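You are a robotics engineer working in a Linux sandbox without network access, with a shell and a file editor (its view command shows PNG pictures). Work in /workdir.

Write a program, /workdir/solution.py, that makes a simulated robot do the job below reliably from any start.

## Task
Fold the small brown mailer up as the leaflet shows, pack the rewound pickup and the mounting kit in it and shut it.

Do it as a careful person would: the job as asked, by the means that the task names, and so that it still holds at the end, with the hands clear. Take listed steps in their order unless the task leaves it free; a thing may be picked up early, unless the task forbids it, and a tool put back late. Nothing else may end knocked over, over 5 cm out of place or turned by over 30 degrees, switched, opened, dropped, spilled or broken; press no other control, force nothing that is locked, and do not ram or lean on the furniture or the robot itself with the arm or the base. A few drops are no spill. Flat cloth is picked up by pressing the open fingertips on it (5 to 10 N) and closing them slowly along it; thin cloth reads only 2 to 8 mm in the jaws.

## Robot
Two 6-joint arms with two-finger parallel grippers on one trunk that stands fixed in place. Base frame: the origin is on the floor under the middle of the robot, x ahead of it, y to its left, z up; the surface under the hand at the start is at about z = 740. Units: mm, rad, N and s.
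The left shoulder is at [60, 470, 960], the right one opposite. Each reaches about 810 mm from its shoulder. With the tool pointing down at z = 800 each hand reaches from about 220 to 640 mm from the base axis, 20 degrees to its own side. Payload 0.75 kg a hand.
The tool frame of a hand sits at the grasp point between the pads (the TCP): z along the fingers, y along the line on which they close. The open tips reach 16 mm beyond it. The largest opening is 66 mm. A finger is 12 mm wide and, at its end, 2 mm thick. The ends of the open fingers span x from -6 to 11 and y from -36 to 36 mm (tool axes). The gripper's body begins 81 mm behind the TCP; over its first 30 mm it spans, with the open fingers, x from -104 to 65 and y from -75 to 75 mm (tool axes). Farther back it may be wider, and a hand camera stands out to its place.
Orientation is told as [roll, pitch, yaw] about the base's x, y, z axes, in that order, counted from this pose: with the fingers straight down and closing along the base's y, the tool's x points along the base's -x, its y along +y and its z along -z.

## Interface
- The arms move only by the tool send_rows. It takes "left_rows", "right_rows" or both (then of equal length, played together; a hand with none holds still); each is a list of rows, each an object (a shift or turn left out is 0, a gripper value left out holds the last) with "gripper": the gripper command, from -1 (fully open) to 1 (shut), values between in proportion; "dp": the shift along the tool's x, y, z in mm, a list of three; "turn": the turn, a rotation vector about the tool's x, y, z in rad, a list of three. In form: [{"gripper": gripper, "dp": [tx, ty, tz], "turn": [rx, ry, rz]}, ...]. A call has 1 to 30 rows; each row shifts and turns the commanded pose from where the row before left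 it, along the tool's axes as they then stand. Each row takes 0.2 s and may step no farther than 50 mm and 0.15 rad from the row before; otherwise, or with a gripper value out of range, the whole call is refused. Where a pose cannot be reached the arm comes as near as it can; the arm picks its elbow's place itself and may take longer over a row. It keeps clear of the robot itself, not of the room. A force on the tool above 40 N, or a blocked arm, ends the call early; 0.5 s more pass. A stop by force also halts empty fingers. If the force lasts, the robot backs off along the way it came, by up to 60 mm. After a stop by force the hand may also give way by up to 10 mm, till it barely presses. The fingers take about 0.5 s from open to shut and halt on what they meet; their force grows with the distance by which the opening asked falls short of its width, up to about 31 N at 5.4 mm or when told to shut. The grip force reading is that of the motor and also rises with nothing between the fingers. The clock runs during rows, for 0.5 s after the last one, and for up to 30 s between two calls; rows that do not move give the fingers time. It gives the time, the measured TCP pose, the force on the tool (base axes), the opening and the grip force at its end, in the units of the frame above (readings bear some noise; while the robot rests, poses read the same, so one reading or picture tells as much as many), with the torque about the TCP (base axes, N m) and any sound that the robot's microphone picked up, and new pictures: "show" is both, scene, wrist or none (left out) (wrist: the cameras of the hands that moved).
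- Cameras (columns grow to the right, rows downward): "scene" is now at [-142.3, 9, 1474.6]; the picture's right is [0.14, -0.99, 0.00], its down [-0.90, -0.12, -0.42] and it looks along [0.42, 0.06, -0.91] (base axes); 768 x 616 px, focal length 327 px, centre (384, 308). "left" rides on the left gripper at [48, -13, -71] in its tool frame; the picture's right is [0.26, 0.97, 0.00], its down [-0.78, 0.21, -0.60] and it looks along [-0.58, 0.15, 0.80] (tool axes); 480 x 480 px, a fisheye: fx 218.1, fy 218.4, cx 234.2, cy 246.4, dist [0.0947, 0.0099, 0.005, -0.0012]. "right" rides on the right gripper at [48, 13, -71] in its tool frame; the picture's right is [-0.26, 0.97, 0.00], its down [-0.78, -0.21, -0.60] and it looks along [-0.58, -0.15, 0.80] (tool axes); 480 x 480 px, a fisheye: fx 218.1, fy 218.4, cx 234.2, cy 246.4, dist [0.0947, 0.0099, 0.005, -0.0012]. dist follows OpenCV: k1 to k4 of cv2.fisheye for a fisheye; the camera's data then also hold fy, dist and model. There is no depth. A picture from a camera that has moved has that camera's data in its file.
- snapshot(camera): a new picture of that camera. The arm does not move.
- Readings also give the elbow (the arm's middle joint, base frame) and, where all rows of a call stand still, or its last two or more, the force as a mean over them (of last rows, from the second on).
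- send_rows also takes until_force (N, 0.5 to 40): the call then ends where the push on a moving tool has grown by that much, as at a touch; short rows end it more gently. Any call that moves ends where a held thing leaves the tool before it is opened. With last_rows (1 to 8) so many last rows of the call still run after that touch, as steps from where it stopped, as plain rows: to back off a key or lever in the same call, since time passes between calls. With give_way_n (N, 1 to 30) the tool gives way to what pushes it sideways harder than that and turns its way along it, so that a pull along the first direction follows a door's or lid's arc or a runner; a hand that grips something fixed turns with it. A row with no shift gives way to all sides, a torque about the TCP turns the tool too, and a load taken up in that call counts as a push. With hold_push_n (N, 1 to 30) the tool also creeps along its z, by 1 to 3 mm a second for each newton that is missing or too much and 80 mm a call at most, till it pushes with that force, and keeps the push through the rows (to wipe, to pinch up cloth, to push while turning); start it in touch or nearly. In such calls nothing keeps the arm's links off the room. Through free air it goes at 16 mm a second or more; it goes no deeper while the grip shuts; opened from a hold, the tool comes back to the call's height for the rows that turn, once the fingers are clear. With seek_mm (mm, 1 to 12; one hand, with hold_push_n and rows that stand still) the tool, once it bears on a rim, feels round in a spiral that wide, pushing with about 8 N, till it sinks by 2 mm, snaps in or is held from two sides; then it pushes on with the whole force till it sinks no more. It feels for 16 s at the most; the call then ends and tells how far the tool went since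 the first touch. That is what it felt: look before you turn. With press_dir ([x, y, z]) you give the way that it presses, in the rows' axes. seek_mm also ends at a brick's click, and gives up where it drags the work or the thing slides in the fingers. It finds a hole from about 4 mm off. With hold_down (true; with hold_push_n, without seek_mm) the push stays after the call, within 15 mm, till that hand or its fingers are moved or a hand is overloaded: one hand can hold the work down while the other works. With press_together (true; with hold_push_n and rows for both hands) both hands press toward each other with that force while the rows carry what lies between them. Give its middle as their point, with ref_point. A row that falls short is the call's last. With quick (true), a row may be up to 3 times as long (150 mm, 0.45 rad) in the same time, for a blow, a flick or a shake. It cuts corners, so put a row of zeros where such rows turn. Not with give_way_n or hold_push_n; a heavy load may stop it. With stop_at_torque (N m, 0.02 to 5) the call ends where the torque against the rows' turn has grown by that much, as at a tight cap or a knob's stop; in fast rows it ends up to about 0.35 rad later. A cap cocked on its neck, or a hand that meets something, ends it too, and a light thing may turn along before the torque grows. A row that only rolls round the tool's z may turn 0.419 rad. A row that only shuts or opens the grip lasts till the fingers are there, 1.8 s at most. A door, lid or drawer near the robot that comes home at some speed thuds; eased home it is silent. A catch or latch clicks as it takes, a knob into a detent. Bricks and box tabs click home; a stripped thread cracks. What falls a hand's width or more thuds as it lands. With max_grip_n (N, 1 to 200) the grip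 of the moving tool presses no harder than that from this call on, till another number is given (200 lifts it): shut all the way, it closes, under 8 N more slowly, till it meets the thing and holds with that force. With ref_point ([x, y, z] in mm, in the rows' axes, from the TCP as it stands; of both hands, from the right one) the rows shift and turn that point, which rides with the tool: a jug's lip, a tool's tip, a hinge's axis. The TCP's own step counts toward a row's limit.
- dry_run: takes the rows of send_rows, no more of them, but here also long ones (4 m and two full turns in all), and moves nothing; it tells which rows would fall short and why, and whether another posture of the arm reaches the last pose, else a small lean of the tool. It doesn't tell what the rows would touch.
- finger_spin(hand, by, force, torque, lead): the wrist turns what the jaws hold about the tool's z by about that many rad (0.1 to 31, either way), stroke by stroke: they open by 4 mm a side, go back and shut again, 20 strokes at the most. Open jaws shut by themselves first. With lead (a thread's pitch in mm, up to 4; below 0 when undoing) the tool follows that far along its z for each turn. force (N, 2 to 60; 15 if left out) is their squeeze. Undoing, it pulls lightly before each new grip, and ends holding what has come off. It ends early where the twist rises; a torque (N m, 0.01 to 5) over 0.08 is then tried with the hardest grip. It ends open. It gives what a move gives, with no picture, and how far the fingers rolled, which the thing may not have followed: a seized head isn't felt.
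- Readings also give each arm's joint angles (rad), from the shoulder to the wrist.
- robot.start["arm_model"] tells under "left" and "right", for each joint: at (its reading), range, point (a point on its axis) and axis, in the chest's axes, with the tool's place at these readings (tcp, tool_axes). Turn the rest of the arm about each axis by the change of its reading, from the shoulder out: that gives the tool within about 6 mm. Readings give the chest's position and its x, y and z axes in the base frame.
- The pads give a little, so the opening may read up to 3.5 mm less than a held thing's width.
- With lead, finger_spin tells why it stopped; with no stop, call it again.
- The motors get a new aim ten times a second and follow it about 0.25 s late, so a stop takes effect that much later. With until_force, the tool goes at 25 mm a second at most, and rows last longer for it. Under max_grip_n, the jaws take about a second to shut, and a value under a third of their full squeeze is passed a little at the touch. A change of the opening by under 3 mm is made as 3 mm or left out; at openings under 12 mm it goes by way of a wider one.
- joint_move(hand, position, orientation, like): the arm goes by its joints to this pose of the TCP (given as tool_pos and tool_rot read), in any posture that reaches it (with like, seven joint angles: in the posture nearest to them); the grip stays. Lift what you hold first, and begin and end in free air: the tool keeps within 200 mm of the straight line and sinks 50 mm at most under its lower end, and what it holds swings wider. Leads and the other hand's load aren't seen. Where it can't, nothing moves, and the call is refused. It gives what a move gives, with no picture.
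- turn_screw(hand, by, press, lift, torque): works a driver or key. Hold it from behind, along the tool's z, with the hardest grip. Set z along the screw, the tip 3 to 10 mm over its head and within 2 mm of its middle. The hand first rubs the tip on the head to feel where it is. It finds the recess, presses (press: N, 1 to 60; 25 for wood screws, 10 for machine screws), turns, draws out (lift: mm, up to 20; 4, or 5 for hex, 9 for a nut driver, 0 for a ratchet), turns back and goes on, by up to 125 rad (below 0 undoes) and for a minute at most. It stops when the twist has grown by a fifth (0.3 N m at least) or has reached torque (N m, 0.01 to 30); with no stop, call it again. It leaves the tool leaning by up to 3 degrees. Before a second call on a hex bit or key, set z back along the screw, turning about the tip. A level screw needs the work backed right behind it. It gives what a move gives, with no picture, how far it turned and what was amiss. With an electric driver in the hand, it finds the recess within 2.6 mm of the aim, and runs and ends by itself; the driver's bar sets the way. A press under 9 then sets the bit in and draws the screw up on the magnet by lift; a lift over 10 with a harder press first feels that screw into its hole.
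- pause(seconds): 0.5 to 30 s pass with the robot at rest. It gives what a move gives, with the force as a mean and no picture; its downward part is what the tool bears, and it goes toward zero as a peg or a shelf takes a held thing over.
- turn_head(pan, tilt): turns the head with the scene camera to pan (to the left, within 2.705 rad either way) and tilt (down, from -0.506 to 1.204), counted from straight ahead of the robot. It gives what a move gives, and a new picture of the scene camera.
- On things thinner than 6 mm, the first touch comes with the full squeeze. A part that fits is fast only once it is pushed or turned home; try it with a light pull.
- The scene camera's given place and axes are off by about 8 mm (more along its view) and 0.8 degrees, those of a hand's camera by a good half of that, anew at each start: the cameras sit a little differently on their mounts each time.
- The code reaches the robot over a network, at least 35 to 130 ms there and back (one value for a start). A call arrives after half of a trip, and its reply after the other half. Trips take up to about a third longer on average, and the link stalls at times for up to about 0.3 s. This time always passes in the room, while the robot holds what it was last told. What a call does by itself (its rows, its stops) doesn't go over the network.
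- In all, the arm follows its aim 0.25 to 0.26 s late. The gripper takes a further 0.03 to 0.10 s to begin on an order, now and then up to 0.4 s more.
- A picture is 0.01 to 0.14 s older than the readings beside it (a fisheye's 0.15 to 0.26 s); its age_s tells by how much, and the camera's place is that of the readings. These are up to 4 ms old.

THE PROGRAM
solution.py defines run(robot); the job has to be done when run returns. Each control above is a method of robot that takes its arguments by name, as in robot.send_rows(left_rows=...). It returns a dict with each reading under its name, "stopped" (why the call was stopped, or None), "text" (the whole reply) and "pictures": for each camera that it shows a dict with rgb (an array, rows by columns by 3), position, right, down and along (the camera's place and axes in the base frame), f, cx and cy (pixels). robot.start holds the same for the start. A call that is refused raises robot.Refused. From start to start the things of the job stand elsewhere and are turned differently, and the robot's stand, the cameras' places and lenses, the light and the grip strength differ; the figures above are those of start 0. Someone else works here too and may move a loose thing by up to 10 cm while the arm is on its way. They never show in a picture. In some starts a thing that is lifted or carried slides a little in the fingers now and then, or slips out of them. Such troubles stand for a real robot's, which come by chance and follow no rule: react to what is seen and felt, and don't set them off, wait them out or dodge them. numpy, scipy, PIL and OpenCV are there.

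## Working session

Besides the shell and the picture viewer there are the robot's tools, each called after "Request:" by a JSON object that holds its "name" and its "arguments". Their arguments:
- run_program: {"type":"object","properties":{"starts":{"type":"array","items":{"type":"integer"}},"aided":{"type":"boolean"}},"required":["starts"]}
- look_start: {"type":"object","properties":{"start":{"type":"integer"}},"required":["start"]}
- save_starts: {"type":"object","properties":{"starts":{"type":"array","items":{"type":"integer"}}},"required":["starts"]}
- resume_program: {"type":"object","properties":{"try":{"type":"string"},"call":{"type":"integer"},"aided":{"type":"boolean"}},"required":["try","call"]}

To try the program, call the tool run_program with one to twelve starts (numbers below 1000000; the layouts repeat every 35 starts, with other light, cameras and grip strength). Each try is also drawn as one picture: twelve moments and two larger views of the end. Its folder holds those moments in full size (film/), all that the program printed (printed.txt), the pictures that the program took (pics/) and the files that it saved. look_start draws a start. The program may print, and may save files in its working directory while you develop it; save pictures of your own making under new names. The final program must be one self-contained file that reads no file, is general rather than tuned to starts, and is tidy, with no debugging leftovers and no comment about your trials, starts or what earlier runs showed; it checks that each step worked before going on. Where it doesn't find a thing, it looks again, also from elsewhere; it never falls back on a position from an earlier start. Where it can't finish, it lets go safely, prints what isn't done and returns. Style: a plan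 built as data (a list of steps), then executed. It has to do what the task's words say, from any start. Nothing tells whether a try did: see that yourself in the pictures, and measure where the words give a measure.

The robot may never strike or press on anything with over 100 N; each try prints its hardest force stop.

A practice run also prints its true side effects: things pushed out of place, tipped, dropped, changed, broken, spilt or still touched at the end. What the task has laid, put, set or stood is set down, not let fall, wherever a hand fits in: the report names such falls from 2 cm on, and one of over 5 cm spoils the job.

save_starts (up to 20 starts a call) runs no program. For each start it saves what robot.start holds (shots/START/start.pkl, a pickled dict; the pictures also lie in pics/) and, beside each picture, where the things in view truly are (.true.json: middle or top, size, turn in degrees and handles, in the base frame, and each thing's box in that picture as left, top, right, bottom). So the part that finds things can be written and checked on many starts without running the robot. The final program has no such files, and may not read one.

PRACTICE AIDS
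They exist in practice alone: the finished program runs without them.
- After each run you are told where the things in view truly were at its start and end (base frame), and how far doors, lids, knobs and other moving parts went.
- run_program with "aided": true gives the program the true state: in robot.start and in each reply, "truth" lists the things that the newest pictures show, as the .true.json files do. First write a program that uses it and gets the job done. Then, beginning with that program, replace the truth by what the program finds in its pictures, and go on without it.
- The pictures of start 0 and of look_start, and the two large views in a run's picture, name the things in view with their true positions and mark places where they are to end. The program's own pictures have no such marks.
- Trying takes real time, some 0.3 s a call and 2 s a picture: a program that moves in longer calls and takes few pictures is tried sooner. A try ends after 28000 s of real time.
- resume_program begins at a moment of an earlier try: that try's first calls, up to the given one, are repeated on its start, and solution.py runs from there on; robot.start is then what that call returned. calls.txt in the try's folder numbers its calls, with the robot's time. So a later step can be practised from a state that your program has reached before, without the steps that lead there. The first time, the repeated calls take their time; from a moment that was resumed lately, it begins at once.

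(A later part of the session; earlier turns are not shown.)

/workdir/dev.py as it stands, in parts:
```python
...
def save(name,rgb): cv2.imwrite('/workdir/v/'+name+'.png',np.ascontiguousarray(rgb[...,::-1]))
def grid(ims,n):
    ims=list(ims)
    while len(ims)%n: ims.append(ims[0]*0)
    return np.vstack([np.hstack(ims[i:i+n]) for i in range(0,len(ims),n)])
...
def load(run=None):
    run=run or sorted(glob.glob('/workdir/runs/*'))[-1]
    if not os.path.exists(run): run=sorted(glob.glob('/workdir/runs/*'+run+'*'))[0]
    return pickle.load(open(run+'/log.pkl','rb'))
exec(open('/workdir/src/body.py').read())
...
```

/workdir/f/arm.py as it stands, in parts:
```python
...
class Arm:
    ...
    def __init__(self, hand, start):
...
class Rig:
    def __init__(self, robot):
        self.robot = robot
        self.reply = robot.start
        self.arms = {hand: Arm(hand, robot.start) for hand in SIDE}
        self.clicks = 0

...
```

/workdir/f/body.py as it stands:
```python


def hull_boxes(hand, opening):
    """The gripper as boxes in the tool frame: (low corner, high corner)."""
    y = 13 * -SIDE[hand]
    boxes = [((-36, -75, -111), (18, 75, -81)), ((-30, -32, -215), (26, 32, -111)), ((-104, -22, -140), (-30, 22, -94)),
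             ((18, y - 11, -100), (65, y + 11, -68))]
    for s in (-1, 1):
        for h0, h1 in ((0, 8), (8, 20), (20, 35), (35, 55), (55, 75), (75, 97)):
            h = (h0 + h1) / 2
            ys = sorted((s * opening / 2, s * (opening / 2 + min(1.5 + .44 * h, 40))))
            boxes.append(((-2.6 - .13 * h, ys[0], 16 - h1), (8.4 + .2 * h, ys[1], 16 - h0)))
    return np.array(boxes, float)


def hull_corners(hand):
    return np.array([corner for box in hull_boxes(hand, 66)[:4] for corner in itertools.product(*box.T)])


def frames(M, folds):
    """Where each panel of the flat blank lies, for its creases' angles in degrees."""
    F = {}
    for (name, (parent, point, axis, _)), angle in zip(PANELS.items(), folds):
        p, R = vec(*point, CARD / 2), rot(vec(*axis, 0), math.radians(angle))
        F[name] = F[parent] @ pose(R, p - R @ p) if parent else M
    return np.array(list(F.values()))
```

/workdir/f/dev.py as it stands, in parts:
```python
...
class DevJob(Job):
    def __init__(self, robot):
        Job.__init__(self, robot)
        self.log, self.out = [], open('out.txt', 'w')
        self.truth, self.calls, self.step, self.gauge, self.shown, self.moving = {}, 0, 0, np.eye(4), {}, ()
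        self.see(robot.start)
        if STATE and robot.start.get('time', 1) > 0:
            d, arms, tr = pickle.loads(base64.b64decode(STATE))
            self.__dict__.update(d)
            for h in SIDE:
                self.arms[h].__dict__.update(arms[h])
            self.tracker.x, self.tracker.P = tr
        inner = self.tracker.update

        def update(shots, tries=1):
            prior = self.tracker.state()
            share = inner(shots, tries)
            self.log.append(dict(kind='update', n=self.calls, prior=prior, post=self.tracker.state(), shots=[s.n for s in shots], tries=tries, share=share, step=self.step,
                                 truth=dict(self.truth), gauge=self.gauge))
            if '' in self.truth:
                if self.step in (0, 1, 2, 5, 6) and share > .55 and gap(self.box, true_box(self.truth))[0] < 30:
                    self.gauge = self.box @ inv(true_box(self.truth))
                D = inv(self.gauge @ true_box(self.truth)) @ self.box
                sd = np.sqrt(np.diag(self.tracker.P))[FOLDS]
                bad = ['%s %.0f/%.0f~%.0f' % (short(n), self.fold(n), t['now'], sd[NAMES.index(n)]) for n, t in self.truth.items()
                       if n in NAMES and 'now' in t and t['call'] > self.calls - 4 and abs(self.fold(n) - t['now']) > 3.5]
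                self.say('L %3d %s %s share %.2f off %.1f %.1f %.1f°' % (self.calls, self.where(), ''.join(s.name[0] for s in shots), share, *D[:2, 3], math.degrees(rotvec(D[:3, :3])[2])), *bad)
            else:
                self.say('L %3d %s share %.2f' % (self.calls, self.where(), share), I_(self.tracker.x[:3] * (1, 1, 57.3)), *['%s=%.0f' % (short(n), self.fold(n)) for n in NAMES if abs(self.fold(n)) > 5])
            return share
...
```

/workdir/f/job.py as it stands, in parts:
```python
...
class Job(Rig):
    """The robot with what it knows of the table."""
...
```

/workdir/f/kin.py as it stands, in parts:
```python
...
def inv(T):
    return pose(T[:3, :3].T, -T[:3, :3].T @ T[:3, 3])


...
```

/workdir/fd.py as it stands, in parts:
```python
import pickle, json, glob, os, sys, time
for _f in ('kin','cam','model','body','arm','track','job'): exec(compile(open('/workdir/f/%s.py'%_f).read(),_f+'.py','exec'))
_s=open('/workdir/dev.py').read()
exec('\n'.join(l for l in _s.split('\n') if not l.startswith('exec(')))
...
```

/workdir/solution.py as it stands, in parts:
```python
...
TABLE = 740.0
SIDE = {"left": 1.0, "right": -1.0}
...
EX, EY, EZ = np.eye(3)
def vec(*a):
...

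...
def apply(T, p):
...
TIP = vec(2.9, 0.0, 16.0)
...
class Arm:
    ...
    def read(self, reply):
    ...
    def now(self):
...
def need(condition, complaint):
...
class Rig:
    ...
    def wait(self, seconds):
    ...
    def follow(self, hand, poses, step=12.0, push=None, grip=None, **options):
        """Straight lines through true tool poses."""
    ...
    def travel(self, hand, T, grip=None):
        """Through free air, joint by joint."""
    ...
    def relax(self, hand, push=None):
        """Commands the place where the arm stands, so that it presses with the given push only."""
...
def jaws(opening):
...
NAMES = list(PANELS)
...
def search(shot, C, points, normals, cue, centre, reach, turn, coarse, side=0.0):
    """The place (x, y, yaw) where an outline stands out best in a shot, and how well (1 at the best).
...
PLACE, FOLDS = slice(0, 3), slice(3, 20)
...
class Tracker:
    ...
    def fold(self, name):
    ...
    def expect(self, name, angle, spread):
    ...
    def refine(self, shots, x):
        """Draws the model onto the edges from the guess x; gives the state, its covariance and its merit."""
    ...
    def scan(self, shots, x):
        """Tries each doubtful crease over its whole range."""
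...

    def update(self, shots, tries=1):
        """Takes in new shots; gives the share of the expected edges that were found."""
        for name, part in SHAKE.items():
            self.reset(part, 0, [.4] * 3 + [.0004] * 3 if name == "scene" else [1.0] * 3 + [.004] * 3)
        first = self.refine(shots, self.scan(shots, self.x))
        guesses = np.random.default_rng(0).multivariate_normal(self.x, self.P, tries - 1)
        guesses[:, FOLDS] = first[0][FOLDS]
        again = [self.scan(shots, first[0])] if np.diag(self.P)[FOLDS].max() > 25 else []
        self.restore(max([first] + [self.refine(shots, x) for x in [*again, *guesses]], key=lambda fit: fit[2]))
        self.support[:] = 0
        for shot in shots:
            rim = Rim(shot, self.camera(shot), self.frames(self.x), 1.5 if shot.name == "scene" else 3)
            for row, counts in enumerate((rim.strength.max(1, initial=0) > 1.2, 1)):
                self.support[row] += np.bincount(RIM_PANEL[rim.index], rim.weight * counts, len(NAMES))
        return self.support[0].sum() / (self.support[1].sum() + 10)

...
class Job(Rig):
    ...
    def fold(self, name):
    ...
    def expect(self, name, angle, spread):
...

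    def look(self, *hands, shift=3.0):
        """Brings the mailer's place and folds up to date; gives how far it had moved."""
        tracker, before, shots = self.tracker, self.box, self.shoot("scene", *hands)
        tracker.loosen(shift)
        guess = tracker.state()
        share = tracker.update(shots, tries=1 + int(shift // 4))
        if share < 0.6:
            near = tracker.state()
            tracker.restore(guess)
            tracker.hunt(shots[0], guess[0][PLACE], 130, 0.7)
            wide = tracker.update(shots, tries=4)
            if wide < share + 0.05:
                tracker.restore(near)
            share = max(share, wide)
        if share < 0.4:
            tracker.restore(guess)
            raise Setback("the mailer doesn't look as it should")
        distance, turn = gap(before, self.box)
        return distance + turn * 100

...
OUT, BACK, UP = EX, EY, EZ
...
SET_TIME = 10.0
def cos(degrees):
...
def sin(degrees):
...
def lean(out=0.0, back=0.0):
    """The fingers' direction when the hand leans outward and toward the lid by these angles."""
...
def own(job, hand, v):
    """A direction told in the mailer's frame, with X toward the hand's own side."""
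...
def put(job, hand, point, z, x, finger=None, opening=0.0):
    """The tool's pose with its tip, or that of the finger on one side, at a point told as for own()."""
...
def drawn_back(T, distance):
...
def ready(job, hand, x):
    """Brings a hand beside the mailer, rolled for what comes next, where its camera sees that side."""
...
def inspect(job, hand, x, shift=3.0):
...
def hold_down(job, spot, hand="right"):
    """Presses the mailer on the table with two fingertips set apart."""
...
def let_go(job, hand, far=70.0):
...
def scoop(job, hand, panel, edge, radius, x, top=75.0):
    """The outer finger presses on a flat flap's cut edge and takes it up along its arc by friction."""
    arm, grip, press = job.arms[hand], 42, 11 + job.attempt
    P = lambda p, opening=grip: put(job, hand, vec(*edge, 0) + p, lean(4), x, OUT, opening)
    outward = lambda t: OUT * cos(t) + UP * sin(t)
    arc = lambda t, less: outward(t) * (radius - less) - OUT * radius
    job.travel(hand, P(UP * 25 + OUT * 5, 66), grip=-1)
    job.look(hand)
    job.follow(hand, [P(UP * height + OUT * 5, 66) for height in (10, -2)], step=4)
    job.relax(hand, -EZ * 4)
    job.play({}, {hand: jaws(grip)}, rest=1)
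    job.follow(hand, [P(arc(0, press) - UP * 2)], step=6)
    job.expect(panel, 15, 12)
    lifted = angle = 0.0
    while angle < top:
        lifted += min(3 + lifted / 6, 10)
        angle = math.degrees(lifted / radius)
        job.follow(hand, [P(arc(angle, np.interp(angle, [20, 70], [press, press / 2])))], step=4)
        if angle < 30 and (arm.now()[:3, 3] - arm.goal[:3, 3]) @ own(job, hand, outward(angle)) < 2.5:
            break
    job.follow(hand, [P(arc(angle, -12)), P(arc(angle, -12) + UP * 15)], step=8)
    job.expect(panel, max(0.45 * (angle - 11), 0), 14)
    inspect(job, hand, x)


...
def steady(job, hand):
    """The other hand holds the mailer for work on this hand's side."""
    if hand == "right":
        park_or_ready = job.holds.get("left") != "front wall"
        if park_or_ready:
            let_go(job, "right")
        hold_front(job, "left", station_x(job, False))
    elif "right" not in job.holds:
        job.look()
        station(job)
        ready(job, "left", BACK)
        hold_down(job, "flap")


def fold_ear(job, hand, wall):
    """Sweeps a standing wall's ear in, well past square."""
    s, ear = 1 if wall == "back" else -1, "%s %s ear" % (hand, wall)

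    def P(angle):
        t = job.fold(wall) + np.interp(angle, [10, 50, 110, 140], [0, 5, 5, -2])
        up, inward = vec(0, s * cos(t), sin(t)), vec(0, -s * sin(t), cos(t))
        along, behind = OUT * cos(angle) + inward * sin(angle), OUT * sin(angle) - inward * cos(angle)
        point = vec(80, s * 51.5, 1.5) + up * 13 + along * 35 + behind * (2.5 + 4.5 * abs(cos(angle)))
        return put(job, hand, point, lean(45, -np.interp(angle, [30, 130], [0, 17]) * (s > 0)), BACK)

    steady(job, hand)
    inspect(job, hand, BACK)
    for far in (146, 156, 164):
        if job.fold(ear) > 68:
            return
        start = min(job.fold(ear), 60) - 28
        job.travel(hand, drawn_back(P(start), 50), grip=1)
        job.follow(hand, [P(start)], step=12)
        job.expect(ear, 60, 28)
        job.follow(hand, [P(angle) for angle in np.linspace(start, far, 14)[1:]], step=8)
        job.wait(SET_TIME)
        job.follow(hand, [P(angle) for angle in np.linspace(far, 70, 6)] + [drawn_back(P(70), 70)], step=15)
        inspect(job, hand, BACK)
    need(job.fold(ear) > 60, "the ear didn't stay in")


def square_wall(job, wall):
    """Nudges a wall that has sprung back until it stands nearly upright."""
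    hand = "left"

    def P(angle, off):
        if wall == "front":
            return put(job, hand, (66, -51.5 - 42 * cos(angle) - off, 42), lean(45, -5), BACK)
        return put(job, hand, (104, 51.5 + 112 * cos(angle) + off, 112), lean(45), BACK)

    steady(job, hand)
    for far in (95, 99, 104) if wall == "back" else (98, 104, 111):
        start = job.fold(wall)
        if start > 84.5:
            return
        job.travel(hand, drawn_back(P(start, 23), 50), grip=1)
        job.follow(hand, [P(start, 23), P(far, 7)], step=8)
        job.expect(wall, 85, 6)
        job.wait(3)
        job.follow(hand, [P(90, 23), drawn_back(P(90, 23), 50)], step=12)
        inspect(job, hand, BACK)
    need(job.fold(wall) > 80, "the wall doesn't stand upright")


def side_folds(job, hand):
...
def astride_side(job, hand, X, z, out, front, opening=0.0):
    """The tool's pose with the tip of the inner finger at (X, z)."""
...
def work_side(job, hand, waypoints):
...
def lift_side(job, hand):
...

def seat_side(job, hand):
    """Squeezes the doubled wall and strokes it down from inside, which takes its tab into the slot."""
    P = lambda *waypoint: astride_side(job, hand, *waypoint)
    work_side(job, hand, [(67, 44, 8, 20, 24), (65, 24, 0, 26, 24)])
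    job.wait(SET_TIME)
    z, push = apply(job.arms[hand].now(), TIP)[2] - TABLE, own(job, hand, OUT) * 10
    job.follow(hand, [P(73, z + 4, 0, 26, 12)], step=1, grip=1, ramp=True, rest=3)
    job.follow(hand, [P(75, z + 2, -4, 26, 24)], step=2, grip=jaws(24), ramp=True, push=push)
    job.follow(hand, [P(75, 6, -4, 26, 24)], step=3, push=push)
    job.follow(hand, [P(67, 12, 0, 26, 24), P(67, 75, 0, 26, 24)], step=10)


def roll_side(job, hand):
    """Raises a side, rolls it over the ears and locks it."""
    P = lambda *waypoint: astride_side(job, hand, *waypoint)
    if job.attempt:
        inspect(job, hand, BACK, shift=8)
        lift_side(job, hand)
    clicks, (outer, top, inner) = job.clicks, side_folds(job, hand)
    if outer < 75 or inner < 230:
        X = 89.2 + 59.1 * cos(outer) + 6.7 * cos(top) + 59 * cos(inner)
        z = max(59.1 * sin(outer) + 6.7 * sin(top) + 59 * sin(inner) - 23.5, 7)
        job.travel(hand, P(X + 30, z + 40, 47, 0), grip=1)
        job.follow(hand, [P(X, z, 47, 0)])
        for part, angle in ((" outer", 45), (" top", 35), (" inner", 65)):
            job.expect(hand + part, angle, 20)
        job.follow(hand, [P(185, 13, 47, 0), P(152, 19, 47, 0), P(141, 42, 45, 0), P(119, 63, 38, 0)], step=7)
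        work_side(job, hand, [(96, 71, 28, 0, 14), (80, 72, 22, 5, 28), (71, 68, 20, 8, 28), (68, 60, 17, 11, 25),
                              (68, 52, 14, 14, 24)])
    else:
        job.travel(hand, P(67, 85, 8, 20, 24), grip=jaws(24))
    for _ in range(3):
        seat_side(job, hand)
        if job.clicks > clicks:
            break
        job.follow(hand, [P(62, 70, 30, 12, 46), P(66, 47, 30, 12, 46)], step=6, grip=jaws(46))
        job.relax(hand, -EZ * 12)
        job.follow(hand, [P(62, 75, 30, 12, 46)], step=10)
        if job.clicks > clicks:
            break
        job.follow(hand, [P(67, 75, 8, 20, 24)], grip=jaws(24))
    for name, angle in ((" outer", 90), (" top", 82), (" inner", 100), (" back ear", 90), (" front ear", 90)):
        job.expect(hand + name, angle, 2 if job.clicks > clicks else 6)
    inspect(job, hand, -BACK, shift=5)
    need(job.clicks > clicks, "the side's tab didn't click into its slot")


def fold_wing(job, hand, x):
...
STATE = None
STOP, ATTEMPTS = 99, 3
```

```bash
cd /workdir && cat > ed.py <<'E'
import sys
def sub(f,a,b,n=1):
    p='/workdir/f/%s.py'%f; s=open(p).read()
    assert s.count(a)>=1,('missing',a)
    assert n==0 or s.count(a)==n,('count',s.count(a),a)
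    open(p,'w').write(s.replace(a,b))
def func(f,name,new):
    import re
    p='/workdir/f/%s.py'%f; s=open(p).read()
    m=re.search(r'^( *)def %s\('%name,s,re.M); assert m,name
    ind=m.group(1); e=re.compile(r'\n+(?=^ {0,%d}\S)'%len(ind),re.M).search(s,m.end())
    end=e.start() if e else len(s.rstrip('\n'))
    open(p,'w').write(s[:m.start()]+new.strip('\n')+s[end:])
E
cp -r f f057 && python3 - <<'E'
exec(open('/workdir/ed.py').read())
sub('skills','''    job.follow(hand, [P(arc(0, press) - UP * 2)], step=6)
''','''    ground = apply(arm.now(), TIP)[2] - apply(P(vec(0, 0, 0)), TIP)[2]
    job.follow(hand, [P(arc(0, press) + UP * min(ground - 1, 2))], step=6)
''')
func('skills','fold_ear','''
def fold_ear(job, hand, wall):
    """Sweeps a standing wall's ear in, well past square."""
    s, ear = 1 if wall == "back" else -1, "%s %s ear" % (hand, wall)
    facing = "%s %s ear" % (hand, "front" if wall == "back" else "back")

    def P(angle):
        t = job.fold(wall) + np.interp(angle, [10, 50, 110, 140], [0, 5, 5, -2])
        up, inward = vec(0, s * cos(t), sin(t)), vec(0, -s * sin(t), cos(t))
        along, behind = OUT * cos(angle) + inward * sin(angle), OUT * sin(angle) - inward * cos(angle)
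        point = vec(80, s * 51.5, 1.5) + up * 13 + along * 35 + behind * (2.5 + 4.5 * abs(cos(angle)))
        return put(job, hand, point, lean(45, -np.interp(angle, [30, 130], [0, 17]) * (s > 0)), BACK)

    steady(job, hand)
    inspect(job, hand, BACK - OUT)
    for far in (146, 156, 164):
        if job.fold(ear) > 68:
            return
        start = min(job.fold(ear), 60) - 28
        job.travel(hand, drawn_back(P(start), 50), grip=1)
        job.follow(hand, [P(start)], step=12)
        job.expect(ear, 60, 28)
        job.expect(facing, job.fold(facing), 4 + job.fold(facing) / 12)
        job.follow(hand, [P(angle) for angle in np.linspace(start, far, 14)[1:]], step=8)
        job.wait(SET_TIME)
        job.follow(hand, [drawn_back(P(far), 120)], step=12)
        inspect(job, hand, BACK - OUT)
    need(job.fold(ear) > 60, "the ear didn't stay in")
''')
sub('skills','''        ready(job, "left", BACK)
        hold_down(job, "flap")''','''        ready(job, "left", BACK - OUT)
        hold_down(job, "flap")''')
sub('skills','''        park_or_ready = job.holds.get("left") != "front wall"
        if park_or_ready:
            let_go(job, "right")
''','''        let_go(job, "right")
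''')
sub('skills','''        job.follow(hand, [P(90, 23), drawn_back(P(90, 23), 50)], step=12)
        inspect(job, hand, BACK)''','''        job.follow(hand, [P(90, 23), drawn_back(P(90, 23), 50)], step=12)
        inspect(job, hand, BACK - OUT)''')
func('skills','seat_side','''
def seat_side(job, hand):
    """Squeezes the doubled wall and strokes it down from inside, which takes its tab to the slot."""
    P = lambda *waypoint: astride_side(job, hand, *waypoint)
    work_side(job, hand, [(67, 44, 8, 20, 24), (65, 24, 0, 26, 24)])
    job.wait(SET_TIME)
    z, push = apply(job.arms[hand].now(), TIP)[2] - TABLE, own(job, hand, OUT) * 10
    job.follow(hand, [P(73, z + 4, 0, 26, 12)], step=1, grip=1, ramp=True, rest=3)
    need(job.arms[hand].opening > 5.5, "the side isn't doubled over")
    job.follow(hand, [P(75, z + 2, -4, 26, 24)], step=2, grip=jaws(24), ramp=True, push=push)
    job.follow(hand, [P(75, 6, -4, 26, 24)], step=3, push=push)
    job.follow(hand, [P(67, 12, 0, 26, 24), P(67, 80, 0, 26, 24)], step=10)


def press_side(job, hand):
    """Presses on top of the doubled wall, which drives its tab home."""
    P = lambda z: put(job, hand, (77.5, 0, z), lean(6, -20), OUT)
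    job.follow(hand, [P(85)], grip=1)
    job.follow(hand, [P(70), P(59)], step=4)
    job.relax(hand, -EZ * 16)
    job.wait(1)
    job.follow(hand, [P(85)], step=10)
''')
func('skills','roll_side','''
def roll_side(job, hand):
    """Raises a side, rolls it over the ears and locks it."""
    P = lambda *waypoint: astride_side(job, hand, *waypoint)
    parts = [hand + part for part in (" outer", " top", " inner")]
    if job.attempt:
        for part in parts:
            job.expect(part, 55, 32)
        ready(job, hand, -BACK)
        states = ((3, 3, 35), (5, 10, 58), (45, 10, 50), (60, 45, 60), (90, 72, 105))
        job.look(hand, shift=8, guesses=[dict(zip(parts, state)) for state in states])
        lift_side(job, hand)
    clicks, (outer, top, inner) = job.clicks, side_folds(job, hand)
    if outer < 75 or inner < 230:
        X = 89.2 + 59.1 * cos(outer) + 6.7 * cos(top) + 59 * cos(inner)
        z = max(59.1 * sin(outer) + 6.7 * sin(top) + 59 * sin(inner) - 23.5, 8)
        job.travel(hand, P(X + 30, z + 40, 40, 0), grip=1)
        job.follow(hand, [P(X, z, 40, 0)])
        job.follow(hand, [P(185, 13, 43, 0), P(152, 19, 47, 0), P(141, 42, 45, 0), P(119, 63, 38, 0)], step=7)
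        work_side(job, hand, [(96, 71, 28, 0, 14), (80, 72, 22, 5, 28), (71, 68, 20, 8, 28), (68, 60, 17, 11, 25),
                              (68, 52, 14, 14, 24)])
    else:
        job.travel(hand, P(67, 85, 8, 20, 24), grip=jaws(24))
    for _ in range(3):
        seat_side(job, hand)
        if job.clicks == clicks:
            press_side(job, hand)
        if job.clicks > clicks:
            break
        job.follow(hand, [P(67, 85, 8, 20, 24)], grip=jaws(24))
    need(job.clicks > clicks, "the side's tab didn't click into its slot")
    for name, angle in zip(parts + [hand + " back ear", hand + " front ear"], (90, 83, 96, 90, 90)):
        job.expect(name, angle, 1)
    inspect(job, hand, -BACK, shift=5)
''')
sub('track','def update(self, shots, tries=1):','def update(self, shots, tries=1, guesses=({},)):')
sub('track','''        first = self.refine(shots, self.scan(shots, self.x))
        guesses = np.random.default_rng(0).multivariate_normal(self.x, self.P, tries - 1)
        guesses[:, FOLDS] = first[0][FOLDS]
''','''        starts = [self.x.copy() for _ in guesses]
        for x, guess in zip(starts, guesses):
            x[FOLDS] = [guess.get(name, self.fold(name)) for name in NAMES]
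        first = max((self.refine(shots, self.scan(shots, x)) for x in starts), key=lambda fit: fit[2])
        others = np.random.default_rng(0).multivariate_normal(self.x, self.P, tries - 1)
        others[:, FOLDS] = first[0][FOLDS]
''')
sub('track','[*again, *guesses]','[*again, *others]')
sub('job','def look(self, *hands, shift=3.0):','def look(self, *hands, shift=3.0, guesses=({},)):')
sub('job','share = tracker.update(shots, tries=1 + int(shift // 4))','share = tracker.update(shots, 1 + int(shift // 4), guesses)')
sub('job','wide = tracker.update(shots, tries=4)','wide = tracker.update(shots, 4, guesses)')
sub('dev','def update(shots, tries=1):','def update(shots, tries=1, guesses=({},)):')
sub('dev','share = inner(shots, tries)','share = inner(shots, tries, guesses)')
sub('dev','tries=tries, share','tries=tries, guesses=guesses, share')
sub('dev','''        if STATE and robot.start.get('time', 1) > 0:
            d, arms, tr = pickle.loads(base64.b64decode(STATE))
''','''        if STATE and robot.start.get('time', 1) > 0:
            here = robot.start['pictures'] if 'left_tool_pos' not in robot.start else None
            d, arms, tr = min((pickle.loads(base64.b64decode(s)) for s in STATE), key=lambda s: sum(np.abs(s[1][h]['q'] - self.arms[h].q).sum() for h in SIDE))
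''')
sub('dev',"            here = robot.start['pictures'] if 'left_tool_pos' not in robot.start else None\n","")
E
cat > mk <<'E'
#!/usr/bin/env python3
"""mk [final] [-r RUN_startN STEP]... [-s STOP] [-a ATTEMPTS]: builds solution.py from f/; -r embeds the state before that step and prints the call for resume_program"""
import sys, pickle, glob, base64, py_compile
a = sys.argv[1:]; states = []
opt = lambda k, d: int(a[a.index(k) + 1]) if k in a else d
for i in range(len(a)):
    if a[i] == '-r':
        run = sorted(glob.glob('/workdir/runs/' + a[i + 1]))[0]
        d = [d for d in pickle.load(open(run + '/log.pkl', 'rb')) if d['kind'] == 'state' and d['step'] == int(a[i + 2])][-1]
        states.append(base64.b64encode(d['state'])); print('resume', run.split('/')[-1], d['call'])
s = ''.join(open('/workdir/f/%s.py' % f).read() for f in 'kin cam model body arm track job skills plan'.split())
if 'final' not in a:
    s += open('/workdir/f/dev.py').read() + '\nSTATE = %r\nSTOP, ATTEMPTS = %d, %d\n' % (states, opt('-s', 99), opt('-a', 3))
open('/workdir/solution.py', 'w').write(s); py_compile.compile('/workdir/solution.py', doraise=True)
E
./mk -r 057_start17 16 -a 2; ls runs | tail -8; grep -n 'start\b' f/*.py | grep robot
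```

```text
resume 057_start17 369
055_start22
055_start7
056_start14
056_start18
056_start7
057_start12
057_start17
057_start7
f/arm.py:125:        self.reply = robot.start
f/arm.py:126:        self.arms = {hand: Arm(hand, robot.start) for hand in SIDE}
f/dev.py:37:        self.see(robot.start)
f/dev.py:38:        if STATE and robot.start.get('time', 1) > 0:
f/skills.py:120:    mirror, lens = rot(EZ, SQUARE) @ np.diag([-SIDE[hand], 1, 1]), View(job.robot.start["pictures"][hand])
```

```bash
cd /workdir && python3 - <<'E'
exec(open('/workdir/ed.py').read())
sub('dev','''        Job.__init__(self, robot)
        self.log''','''        if STATE and robot.start.get('time', 1) > 0:
            pictures = {h: robot.snapshot(camera=h)['pictures'][h] for h in SIDE}
            robot.start.update(robot.pause(seconds=0.5), pictures=pictures)
        Job.__init__(self, robot)
        self.log''')
sub('dev','''            self.tracker.x, self.tracker.P = tr
''','''            self.tracker.x, self.tracker.P = tr
            self.calls += 3
''')
E
./mk -r 057_start17 16 -a 2
```

```text
resume 057_start17 369
```

Request:
{"name": "resume_program", "arguments": {"try": "057_start17", "call": 369, "aided": true}}

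```text
start 17: the program ran to its end; ended at 1102 s after 195 calls; force stops 0; side effects: parcel goods was pushed out of place; rewound pickup was let fall 3 cm into its place; picture: runs/058_start17/film.png
truly, at the start (base frame, mm): small brown mailer middle [395.0, 322.0, 741.0], turned -99.0 degrees; rewound pickup middle [420.0, -123.0, 756.0], turned -11.0 degrees; small brown mailer inside top [399.0, 322.0, 743.0], turned -99.0 degrees; mounting kit middle [436.0, -43.0, 756.0], turned -11.0 degrees; order board middle [429.0, -80.0, 744.0], turned -11.0 degrees; small brown mailer right inner wall middle [369.0, 146.0, 741.0], turned to -0.0 degrees (shut 90.0, open 0.0); small brown mailer right wall top middle [374.0, 178.0, 741.0], turned to -0.0 degrees (shut 90.0, open 0.0); small brown mailer front wall middle [316.0, 334.0, 741.0], turned to 0.0 degrees (shut 90.0, open 0.0); small brown mailer right outer wall middle [378.0, 210.0, 741.0], turned to -0.0 degrees (shut 90.0, open 0.0); small brown mailer right front ear middle [301.0, 233.0, 741.0], turned to -0.0 degrees (shut 90.0, open 0.0); small brown mailer left front ear middle [332.0, 435.0, 741.0], turned to -0.0 degrees (shut 90.0, open 0.0); small brown mailer left outer wall middle [412.0, 434.0, 741.0], turned to -0.0 degrees (shut 90.0, open 0.0); small brown mailer right back ear middle [459.0, 209.0, 741.0], turned to 0.0 degrees (shut 90.0, open 0.0); small brown mailer back wall middle [476.0, 310.0, 741.0], turned to -0.0 degrees (shut 90.0, open 0.0); small brown mailer left wall top middle [417.0, 466.0, 741.0], turned to -0.0 degrees (shut 90.0, open 0.0); small brown mailer left back ear middle [489.0, 411.0, 741.0], turned to 0.0 degrees (shut 90.0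, open 0.0)
truly, at the end (base frame, mm): small brown mailer middle [407.0, 19.0, 741.0], turned -92.0 degrees; rewound pickup middle [393.0, -378.0, 756.0], turned -16.0 degrees; small brown mailer inside top [411.0, 19.0, 743.0], turned -92.0 degrees; mounting kit middle [412.0, 40.0, 751.0], turned -1.0 degrees; order board middle [404.0, -344.0, 744.0], turned -19.0 degrees; small brown mailer right wall top middle [404.0, -61.0, 801.0], turned to 81.1 degrees (shut 90.0, open 0.0); small brown mailer right lid wing middle [437.0, -53.0, 851.0], turned to 91.8 degrees (shut 90.0, open 0.0); small brown mailer right outer wall middle [404.0, -64.0, 771.0], turned to 89.6 degrees (shut 90.0, open 0.0); small brown mailer right inner wall middle [404.0, -57.0, 773.0], turned to 98.1 degrees (shut 90.0, open 0.0); small brown mailer tuck flap middle [464.0, 18.0, 926.0], turned to 0.0 degrees (shut 90.0, open 0.0); small brown mailer lid middle [461.0, 18.0, 850.0], turned to -1.4 degrees (shut 90.0, open 0.0); small brown mailer left lid wing middle [463.0, 111.0, 851.0], turned to 1.3 degrees (shut 90.0, open 0.0); small brown mailer front wall middle [355.0, 21.0, 771.0], turned to 89.6 degrees (shut 90.0, open 0.0); small brown mailer left wall top middle [409.0, 100.0, 801.0], turned to 82.7 degrees (shut 90.0, open 0.0); small brown mailer back wall middle [459.0, 18.0, 771.0], turned to 89.3 degrees (shut 90.0, open 0.0); small brown mailer left front ear middle [380.0, 101.0, 770.0], turned to 89.4 degrees (shut 90.0, open 0.0)
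truly, parts that move: small brown mailer right inner wall turns from 90 (shut) to 0 (open) degrees: -0 at the start, -0 to 110.2 on the way, 98.1 at the end; small brown mailer right wall top turns from 90 (shut) to 0 (open) degrees: -0 at the start, -0.6 to 98.2 on the way, 81.1 at the end; small brown mailer front wall turns from 90 (shut) to 0 (open) degrees: 0 at the start, 0 to 147 on the way, 89.6 at the end; small brown mailer right outer wall turns from 90 (shut) to 0 (open) degrees: -0 at the start, -4.8 to 90.5 on the way, 89.6 at the end; small brown mailer right front ear turns from 90 (shut) to 0 (open) degrees: -0 at the start, -30.3 to 141.2 on the way, 89.4 at the end; small brown mailer left front ear turns from 90 (shut) to 0 (open) degrees: -0 at the start, -39.5 to 140.1 on the way, 89.4 at the end; small brown mailer left outer wall turns from 90 (shut) to 0 (open) degrees: -0 at the start, -0 to 90.5 on the way, 89.6 at the end; small brown mailer right back ear turns from 90 (shut) to 0 (open) degrees: 0 at the start, -27.8 to 149.2 on the way, 89.4 at the end
```

```bash
cd /workdir; grep -E '^(--|XX|!!|S|L)|press_side|seat_side|roll_side:1[0-9]' runs/058_start17/out.txt | sed '/^-- 22/,$d' | cut -c1-130;  sed -n '/^-- 22/,$p' runs/058_start17/out.txt | cut -c1-130
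```

```text
-- 16 roll and lock the left side from call 372 t 736.7
  373 roll_side:15 l at -236 3 49 err -1 1 1 F 0 1 4 op 0 | | 400 19 -91 
  374 roll_side:16 l at -206 4 10 err -0 2 2 F -3 -9 7 op 0 | | 400 19 -91 
  375 roll_side:17 l at -121 3 63 err -2 1 0 F -3 0 -9 op 0 | li=38 lo=55 lt=7 | 400 19 -91 
  384 seat_side:6 l at -79 7 29 err -0 0 -2 F 14 10 -12 op 8 | li=110 lt=70 | 399 19 -91 
  385 seat_side:8 l at -87 10 29 err -4 4 -1 F -4 -9 4 op 25 | li=105 lt=76 | 400 22 -92 
!! 386 seat_side:9  ['heard: click']
  386 seat_side:9 l at -87 10 11 err -4 5 4 F -1 -6 9 op 25 | li=99 lt=81 | 400 22 -92 
  387 seat_side:10 l at -75 7 79 err 1 1 -1 F -0 0 -9 op 24 | lid=-0 | 400 22 -92 
L 391 roll_side:32 sl share 0.95 off -0.3 0.5 0.1°
-- 17 fold in the right front ear from call 391 t 780.3
L 396 hold_front:5 sl share 0.95 off -0.3 0.5 0.2°
L 400 hold_front:7 sl share 0.97 off -0.1 0.2 0.3°
L 408 fold_ear:13 sr share 0.95 off 0.2 0.1 0.1°
L 417 fold_ear:25 sr share 0.93 off 0.2 0.8 -0.1° li 94/98~3
-- 18 fold in the right back ear from call 417 t 830.3
L 420 fold_ear:13 sr share 0.93 off 0.1 1.0 -0.2° li 94/98~3
L 429 fold_ear:25 sr share 0.93 off -0.0 0.9 -0.3° rfe 86/81~1
-- 19 bend up the right side from call 429 t 859.0
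L 435 scoop:7 sr share 0.94 off -0.1 0.8 -0.4° rfe 86/81~1 rbe 93/89~1 li 94/98~4
L 456 scoop:23 sr share 0.96 off 0.3 0.3 -0.0° rfe 87/81~1
-- 20 roll and lock the right side from call 456 t 894.6
  457 roll_side:15 r at 238 -1 48 err -1 -1 -0 F -1 4 5 op 0 | | 404 25 -91 
  458 roll_side:16 r at 209 -2 7 err 0 -2 -1 F 6 -9 7 op 0 | | 404 25 -91 
  459 roll_side:17 r at 122 -4 61 err 0 1 -2 F 2 -3 -8 op 0 | rfe=86 ri=30 ro=56 rt=4 | 406 27 -90 
  468 seat_side:6 r at 80 -1 27 err -1 -4 -4 F -19 10 -10 op 8 | ri=110 rt=70 | 406 26 -90 
  469 seat_side:8 r at 88 3 27 err 2 -2 -2 F 7 -11 4 op 25 | ri=103 rt=77 | 404 24 -91 
!! 470 seat_side:9  ['heard: click']
  470 seat_side:9 r at 88 8 10 err 3 2 3 F 3 -9 8 op 25 | ri=100 rt=80 | 404 24 -91 
  471 seat_side:10 r at 78 5 79 err 0 -1 -1 F 2 -2 -10 op 24 | | 403 24 -91 
L 475 roll_side:32 sr share 0.96 off 0.5 0.1 0.1° rt 85/81~2
-- 21 fold in the right wing from call 475 t 938.9
L 478 fold_wing:11 sr share 0.96 off 0.3 0.0 0.1°
L 487 fold_wing:23 sr share 0.96 off 0.5 0.3 0.4° rt 85/81~3 rw 99/92~2
-- 22 pack the mounting kit from call 487 t 966.7
  488 let_go:3 l at -37 -52 49 err -0 -0 0 F -1 -1 -2 op 2 | | 404 25 -91 
  489 let_go:4 l at -37 -53 49 err -0 -1 -0 F -0 -2 -2 op 13 | back=89 | 405 25 -91 
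  490 let_go:5 l at -107 -51 139 err -0 1 -1 F 8 11 -7 op 13 | | 404 25 -91 
  491 park:3 l at -452 -81 190 err 1 2 -0 F -1 13 -1 op 66 | | 404 25 -91 
L 494 pack:4 sr share 0.96 off 0.1 0.4 0.1° rw 99/92~1
  495 park:3 r at 505 -62 190 err -2 2 0 F -1 13 -1 op 66 | | 404 25 -91 
S 497 find:5 kit scene fit 0.48 at 419 -300 -19 off 1 2 0 age 0
  498 grasp:15 r at 425 6 124 err 100 -15 51 F 4 -12 3 op 66 | | 404 25 -91 
S 501 grasp:16 kit right fit 0.64 at 419 -301 -19 off 1 1 0 age 0
  502 grasp:19 r at 326 21 14 err 0 -1 1 F -3 4 6 op 66 | | 404 25 -91 
  503 grasp:20 r at 325 21 12 err -2 -1 -1 F -3 3 5 op 66 | | 404 25 -91 
  504 grasp:20 r at 328 20 12 err 2 -2 -1 F -7 9 -10 op 66 | | 404 25 -91 
  505 grasp:20 r at 325 21 13 err -1 -1 0 F 3 -0 -9 op 66 | | 404 25 -91 
  506 grasp:21 r at 324 23 15 err -3 1 2 F 3 -3 -0 op 39 | | 404 25 -91 
  507 grasp:23 r at 324 22 88 err -2 -0 -0 F 1 -3 -10 op 39 | | 404 25 -91 
  508 pack:8 r at 129 -45 88 err -1 -1 0 F 14 -7 0 op 39 | | 404 25 -91 
  509 pack:9 r at -21 2 84 err 0 -0 -0 F 29 -14 0 op 39 | | 404 25 -91 
  510 pack:10 r at -21 4 18 err -0 -2 -0 F 7 -4 4 op 39 | | 404 25 -91 
  511 pack:11 r at -21 5 18 err -1 -0 0 F -14 7 -6 op 39 | | 404 25 -91 
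  512 pack:12 r at -21 4 8 err 0 -2 1 F 28 -13 5 op 39 | | 404 25 -91 
  513 pack:13 r at -21 4 7 err -1 -1 0 F 25 -12 4 op 50 | | 404 25 -91 
  514 pack:14 r at 128 -45 88 err -2 -0 -0 F -14 8 -4 op 50 | | 404 25 -91 
-- 23 pack the pickup from call 514 t 1017.5
  515 ready:5 r at 188 -11 119 err -2 -2 -1 F -10 13 -4 op 50 | | 404 25 -91 
L 518 pack:4 sr share 0.96 off 0.0 0.4 0.1° rw 99/92~1
  519 park:3 r at 504 -63 191 err -3 1 1 F -1 13 -1 op 66 | | 404 25 -91 
S 521 find:5 pickup scene fit 0.79 at 393 -375 -18 off 1 4 1 age 0
  522 grasp:15 r at 469 -19 122 err 68 -15 49 F -0 2 7 op 44 | | 404 25 -91 
S 525 grasp:16 pickup right fit 0.90 at 395 -377 -20 off 3 2 -1 age 0
  526 grasp:19 r at 403 -2 13 err 1 -2 -0 F -1 2 6 op 44 | | 404 25 -91 
  527 grasp:20 r at 402 -1 13 err -1 0 0 F 2 -7 6 op 44 | | 404 25 -91 
  528 grasp:21 r at 401 -0 13 err -1 1 -0 F 5 -7 7 op 21 | | 404 25 -91 
!! 529 grasp:23 stopped in row 3 (right hand): the held thing left the tool; the commanded pose is now the measured one []
  529 grasp:23 r at 402 -1 52 err -0 -0 -36 F -0 3 1 op 18 | | 404 25 -91 
XX 529 a move was stopped: stopped in row 3 (right hand): the held thing left the tool; the commanded pose is now the measured one
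  535 stand_down:8 r at 402 -2 51 err -1 -0 -0 F 1 -1 -4 op 18 | | 404 25 -91 
  536 stand_down:9 r at 401 -2 51 err -1 -1 -0 F 3 -2 -7 op 26 | | 404 25 -91 
  537 stand_down:10 r at 393 -24 140 err -1 1 3 F 2 0 -11 op 26 | | 404 25 -91 
  539 ready:5 r at 191 -8 120 err 1 1 -0 F 9 -12 -0 op 26 | | 404 25 -91 
L 542 pack:4 sr share 0.96 off 0.2 0.5 0.1° lt 79/83~4 rw 99/92~1
  543 park:3 r at 504 -63 190 err -3 1 -0 F 0 14 -2 op 66 | | 404 25 -91 
S 545 find:5 pickup scene fit 0.79 at 396 -367 -15 off 1 5 -0 age 0
  546 grasp:15 r at 468 -17 123 err 75 -16 50 F -0 1 7 op 44 | | 404 25 -91 
S 549 grasp:16 pickup right fit 0.90 at 398 -369 -15 off 3 3 -0 age 0
  550 grasp:19 r at 396 3 13 err 2 1 -0 F -2 2 5 op 44 | | 404 25 -91 
  551 grasp:20 r at 393 2 12 err -1 -0 -1 F -3 9 -9 op 44 | | 404 25 -91 
  552 grasp:20 r at 394 1 12 err -0 -1 -1 F -3 9 -8 op 44 | | 404 25 -91 
  553 grasp:20 r at 395 2 13 err 1 -0 -0 F -6 9 -10 op 44 | | 404 25 -91 
  554 grasp:21 r at 396 1 14 err 1 -1 1 F -3 3 -1 op 21 | | 404 25 -91 
!! 555 grasp:23 stopped in row 3 (right hand): the held thing left the tool; the commanded pose is now the measured one []
  555 grasp:23 r at 394 3 49 err -1 1 -39 F -1 3 2 op 0 | | 404 25 -91 
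XX 555 a move was stopped: stopped in row 3 (right hand): the held thing left the tool; the commanded pose is now the measured one
  561 stand_down:8 r at 394 3 49 err -0 -0 -0 F -0 2 -5 op 0 | | 404 25 -91 
  562 stand_down:9 r at 393 3 49 err -1 -0 0 F 3 -3 -6 op 18 | | 404 25 -91 
  563 stand_down:10 r at 387 -20 139 err -1 2 4 F 2 1 -10 op 18 | | 404 25 -91 
XX GAVE UP
```

```bash
cd /workdir && cat > t1.py <<'E'
exec(open('fd.py').read())
L=pickle.load(open('runs/058_start17/log.pkl','rb'))
ims=[]
for d in L:
    if d['kind']=='shot' and d['n'] in (501,525,533,549):
        im=d['pic']['rgb']; print(d['n'],d['name'],d['truth']['rewound pickup'])
        ims.append(cv2.resize(im[40:360,80:400],None,fx=2,fy=2,interpolation=cv2.INTER_CUBIC))
    if d['kind']=='move' and d['n'] in (506,507,528,529,554,555): print(d['n'],d['right_gripper_force'],d['right_opening'],d['truth']['rewound pickup']['centre'],d['truth']['rewound pickup']['tilt'],d['truth']['rewound pickup']['call'],np.round(apply(inv(d['gauge'])@d['now']['right'],TIP)))
save('a',grid(ims,2))
E
python3 t1.py; grep -n -i -A22 'def grasp\|def pack' src/e7.py | head -70
```

```text
501 right {'name': 'rewound pickup', 'centre': [390.0, -385.0, 756.0], 'size': [84.0, 22.0, 17.0], 'yaw': -19.0, 'tilt': 0, 'foot_top_z': [748.0, 765.0], 'call': 501}
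506 8.6 39.3 [390.0, -385.0, 756.0] 0 506 [ 419. -305.  755.]
507 8.9 39.3 [390.0, -385.0, 756.0] 0 507 [ 418. -306.  828.]
525 right {'name': 'rewound pickup', 'centre': [390.0, -385.0, 756.0], 'size': [84.0, 22.0, 17.0], 'yaw': -19.0, 'tilt': 0, 'foot_top_z': [748.0, 765.0], 'call': 525}
528 9.6 21.4 [392.0, -382.0, 757.0] 0 528 [ 394. -382.  753.]
529 10.2 17.5 [391.0, -385.0, 784.0] 1 529 [ 393. -383.  792.]
533 right {'name': 'rewound pickup', 'centre': [390.0, -385.0, 784.0], 'size': [84.0, 22.0, 17.0], 'yaw': -20.0, 'tilt': 1, 'foot_top_z': [775.0, 793.0], 'call': 533}
549 right {'name': 'rewound pickup', 'centre': [393.0, -378.0, 756.0], 'size': [84.0, 22.0, 17.0], 'yaw': -15.0, 'tilt': 0, 'foot_top_z': [748.0, 765.0], 'call': 549}
554 9.9 21.2 [394.0, -377.0, 757.0] 3 554 [ 395. -376.  754.]
555 26.1 0.0 [393.0, -378.0, 756.0] 0 555 [ 397. -375.  789.]
274:def pack(G, name, X, force):
275-    hand, a = 'right', G.arms['right']
276-    G.look()
277-    t = G.truth[name]
278-    width = t['size'][1]
279-    u = vec(cos(t['yaw']), sin(t['yaw']), 0)
280-    u = u * np.sign(u @ vec(1, .3, 0))
281-    A = at(aim(u * sin(20) - EZ * cos(20), u), (*t['centre'][:2], 753))
282-    if G.dry:
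283-        A[1, 3] -= 130
284-    G.travel(hand, moved(A, EZ * 60), grip=jaws(width + 24))
285-    G.follow(hand, [moved(A, EZ * 20), A], step=8); G.settle(hand); G.rep('astride', hand)
286-    G.play({}, {hand: 1}, rest=5, max_grip_n=force); G.rep('grip', hand)
287-    G.follow(hand, [moved(A, EZ * 75)], step=15); G.rep('lift', hand)
288-    B = put(G, hand, (X, 3, 8), lean(0, -20), BACK)
289-    via = [moved(B, own(G, hand, d)) for d in ((130 - X, -50, 80), (0, -50, 78), (0, -3, 76))]
290-    G.travel(hand, via[0])
291-    G.follow(hand, via[1:], step=25); G.rep('above', hand)
292-    G.follow(hand, [moved(B, EZ * 10)], step=10); G.settle(hand)
293-    G.follow(hand, [moved(B, -EZ * 1.5)], step=4); G.rep('down', hand)
294-    G.play({}, {hand: jaws(width + 8)}, rest=2, max_grip_n=200)
295-    G.follow(hand, [moved(B, EZ * 25), moved(B, own(G, hand, (0, -15, 66))), via[1], via[0]], step=20); G.rep('off', hand)
296-    G.look()
```

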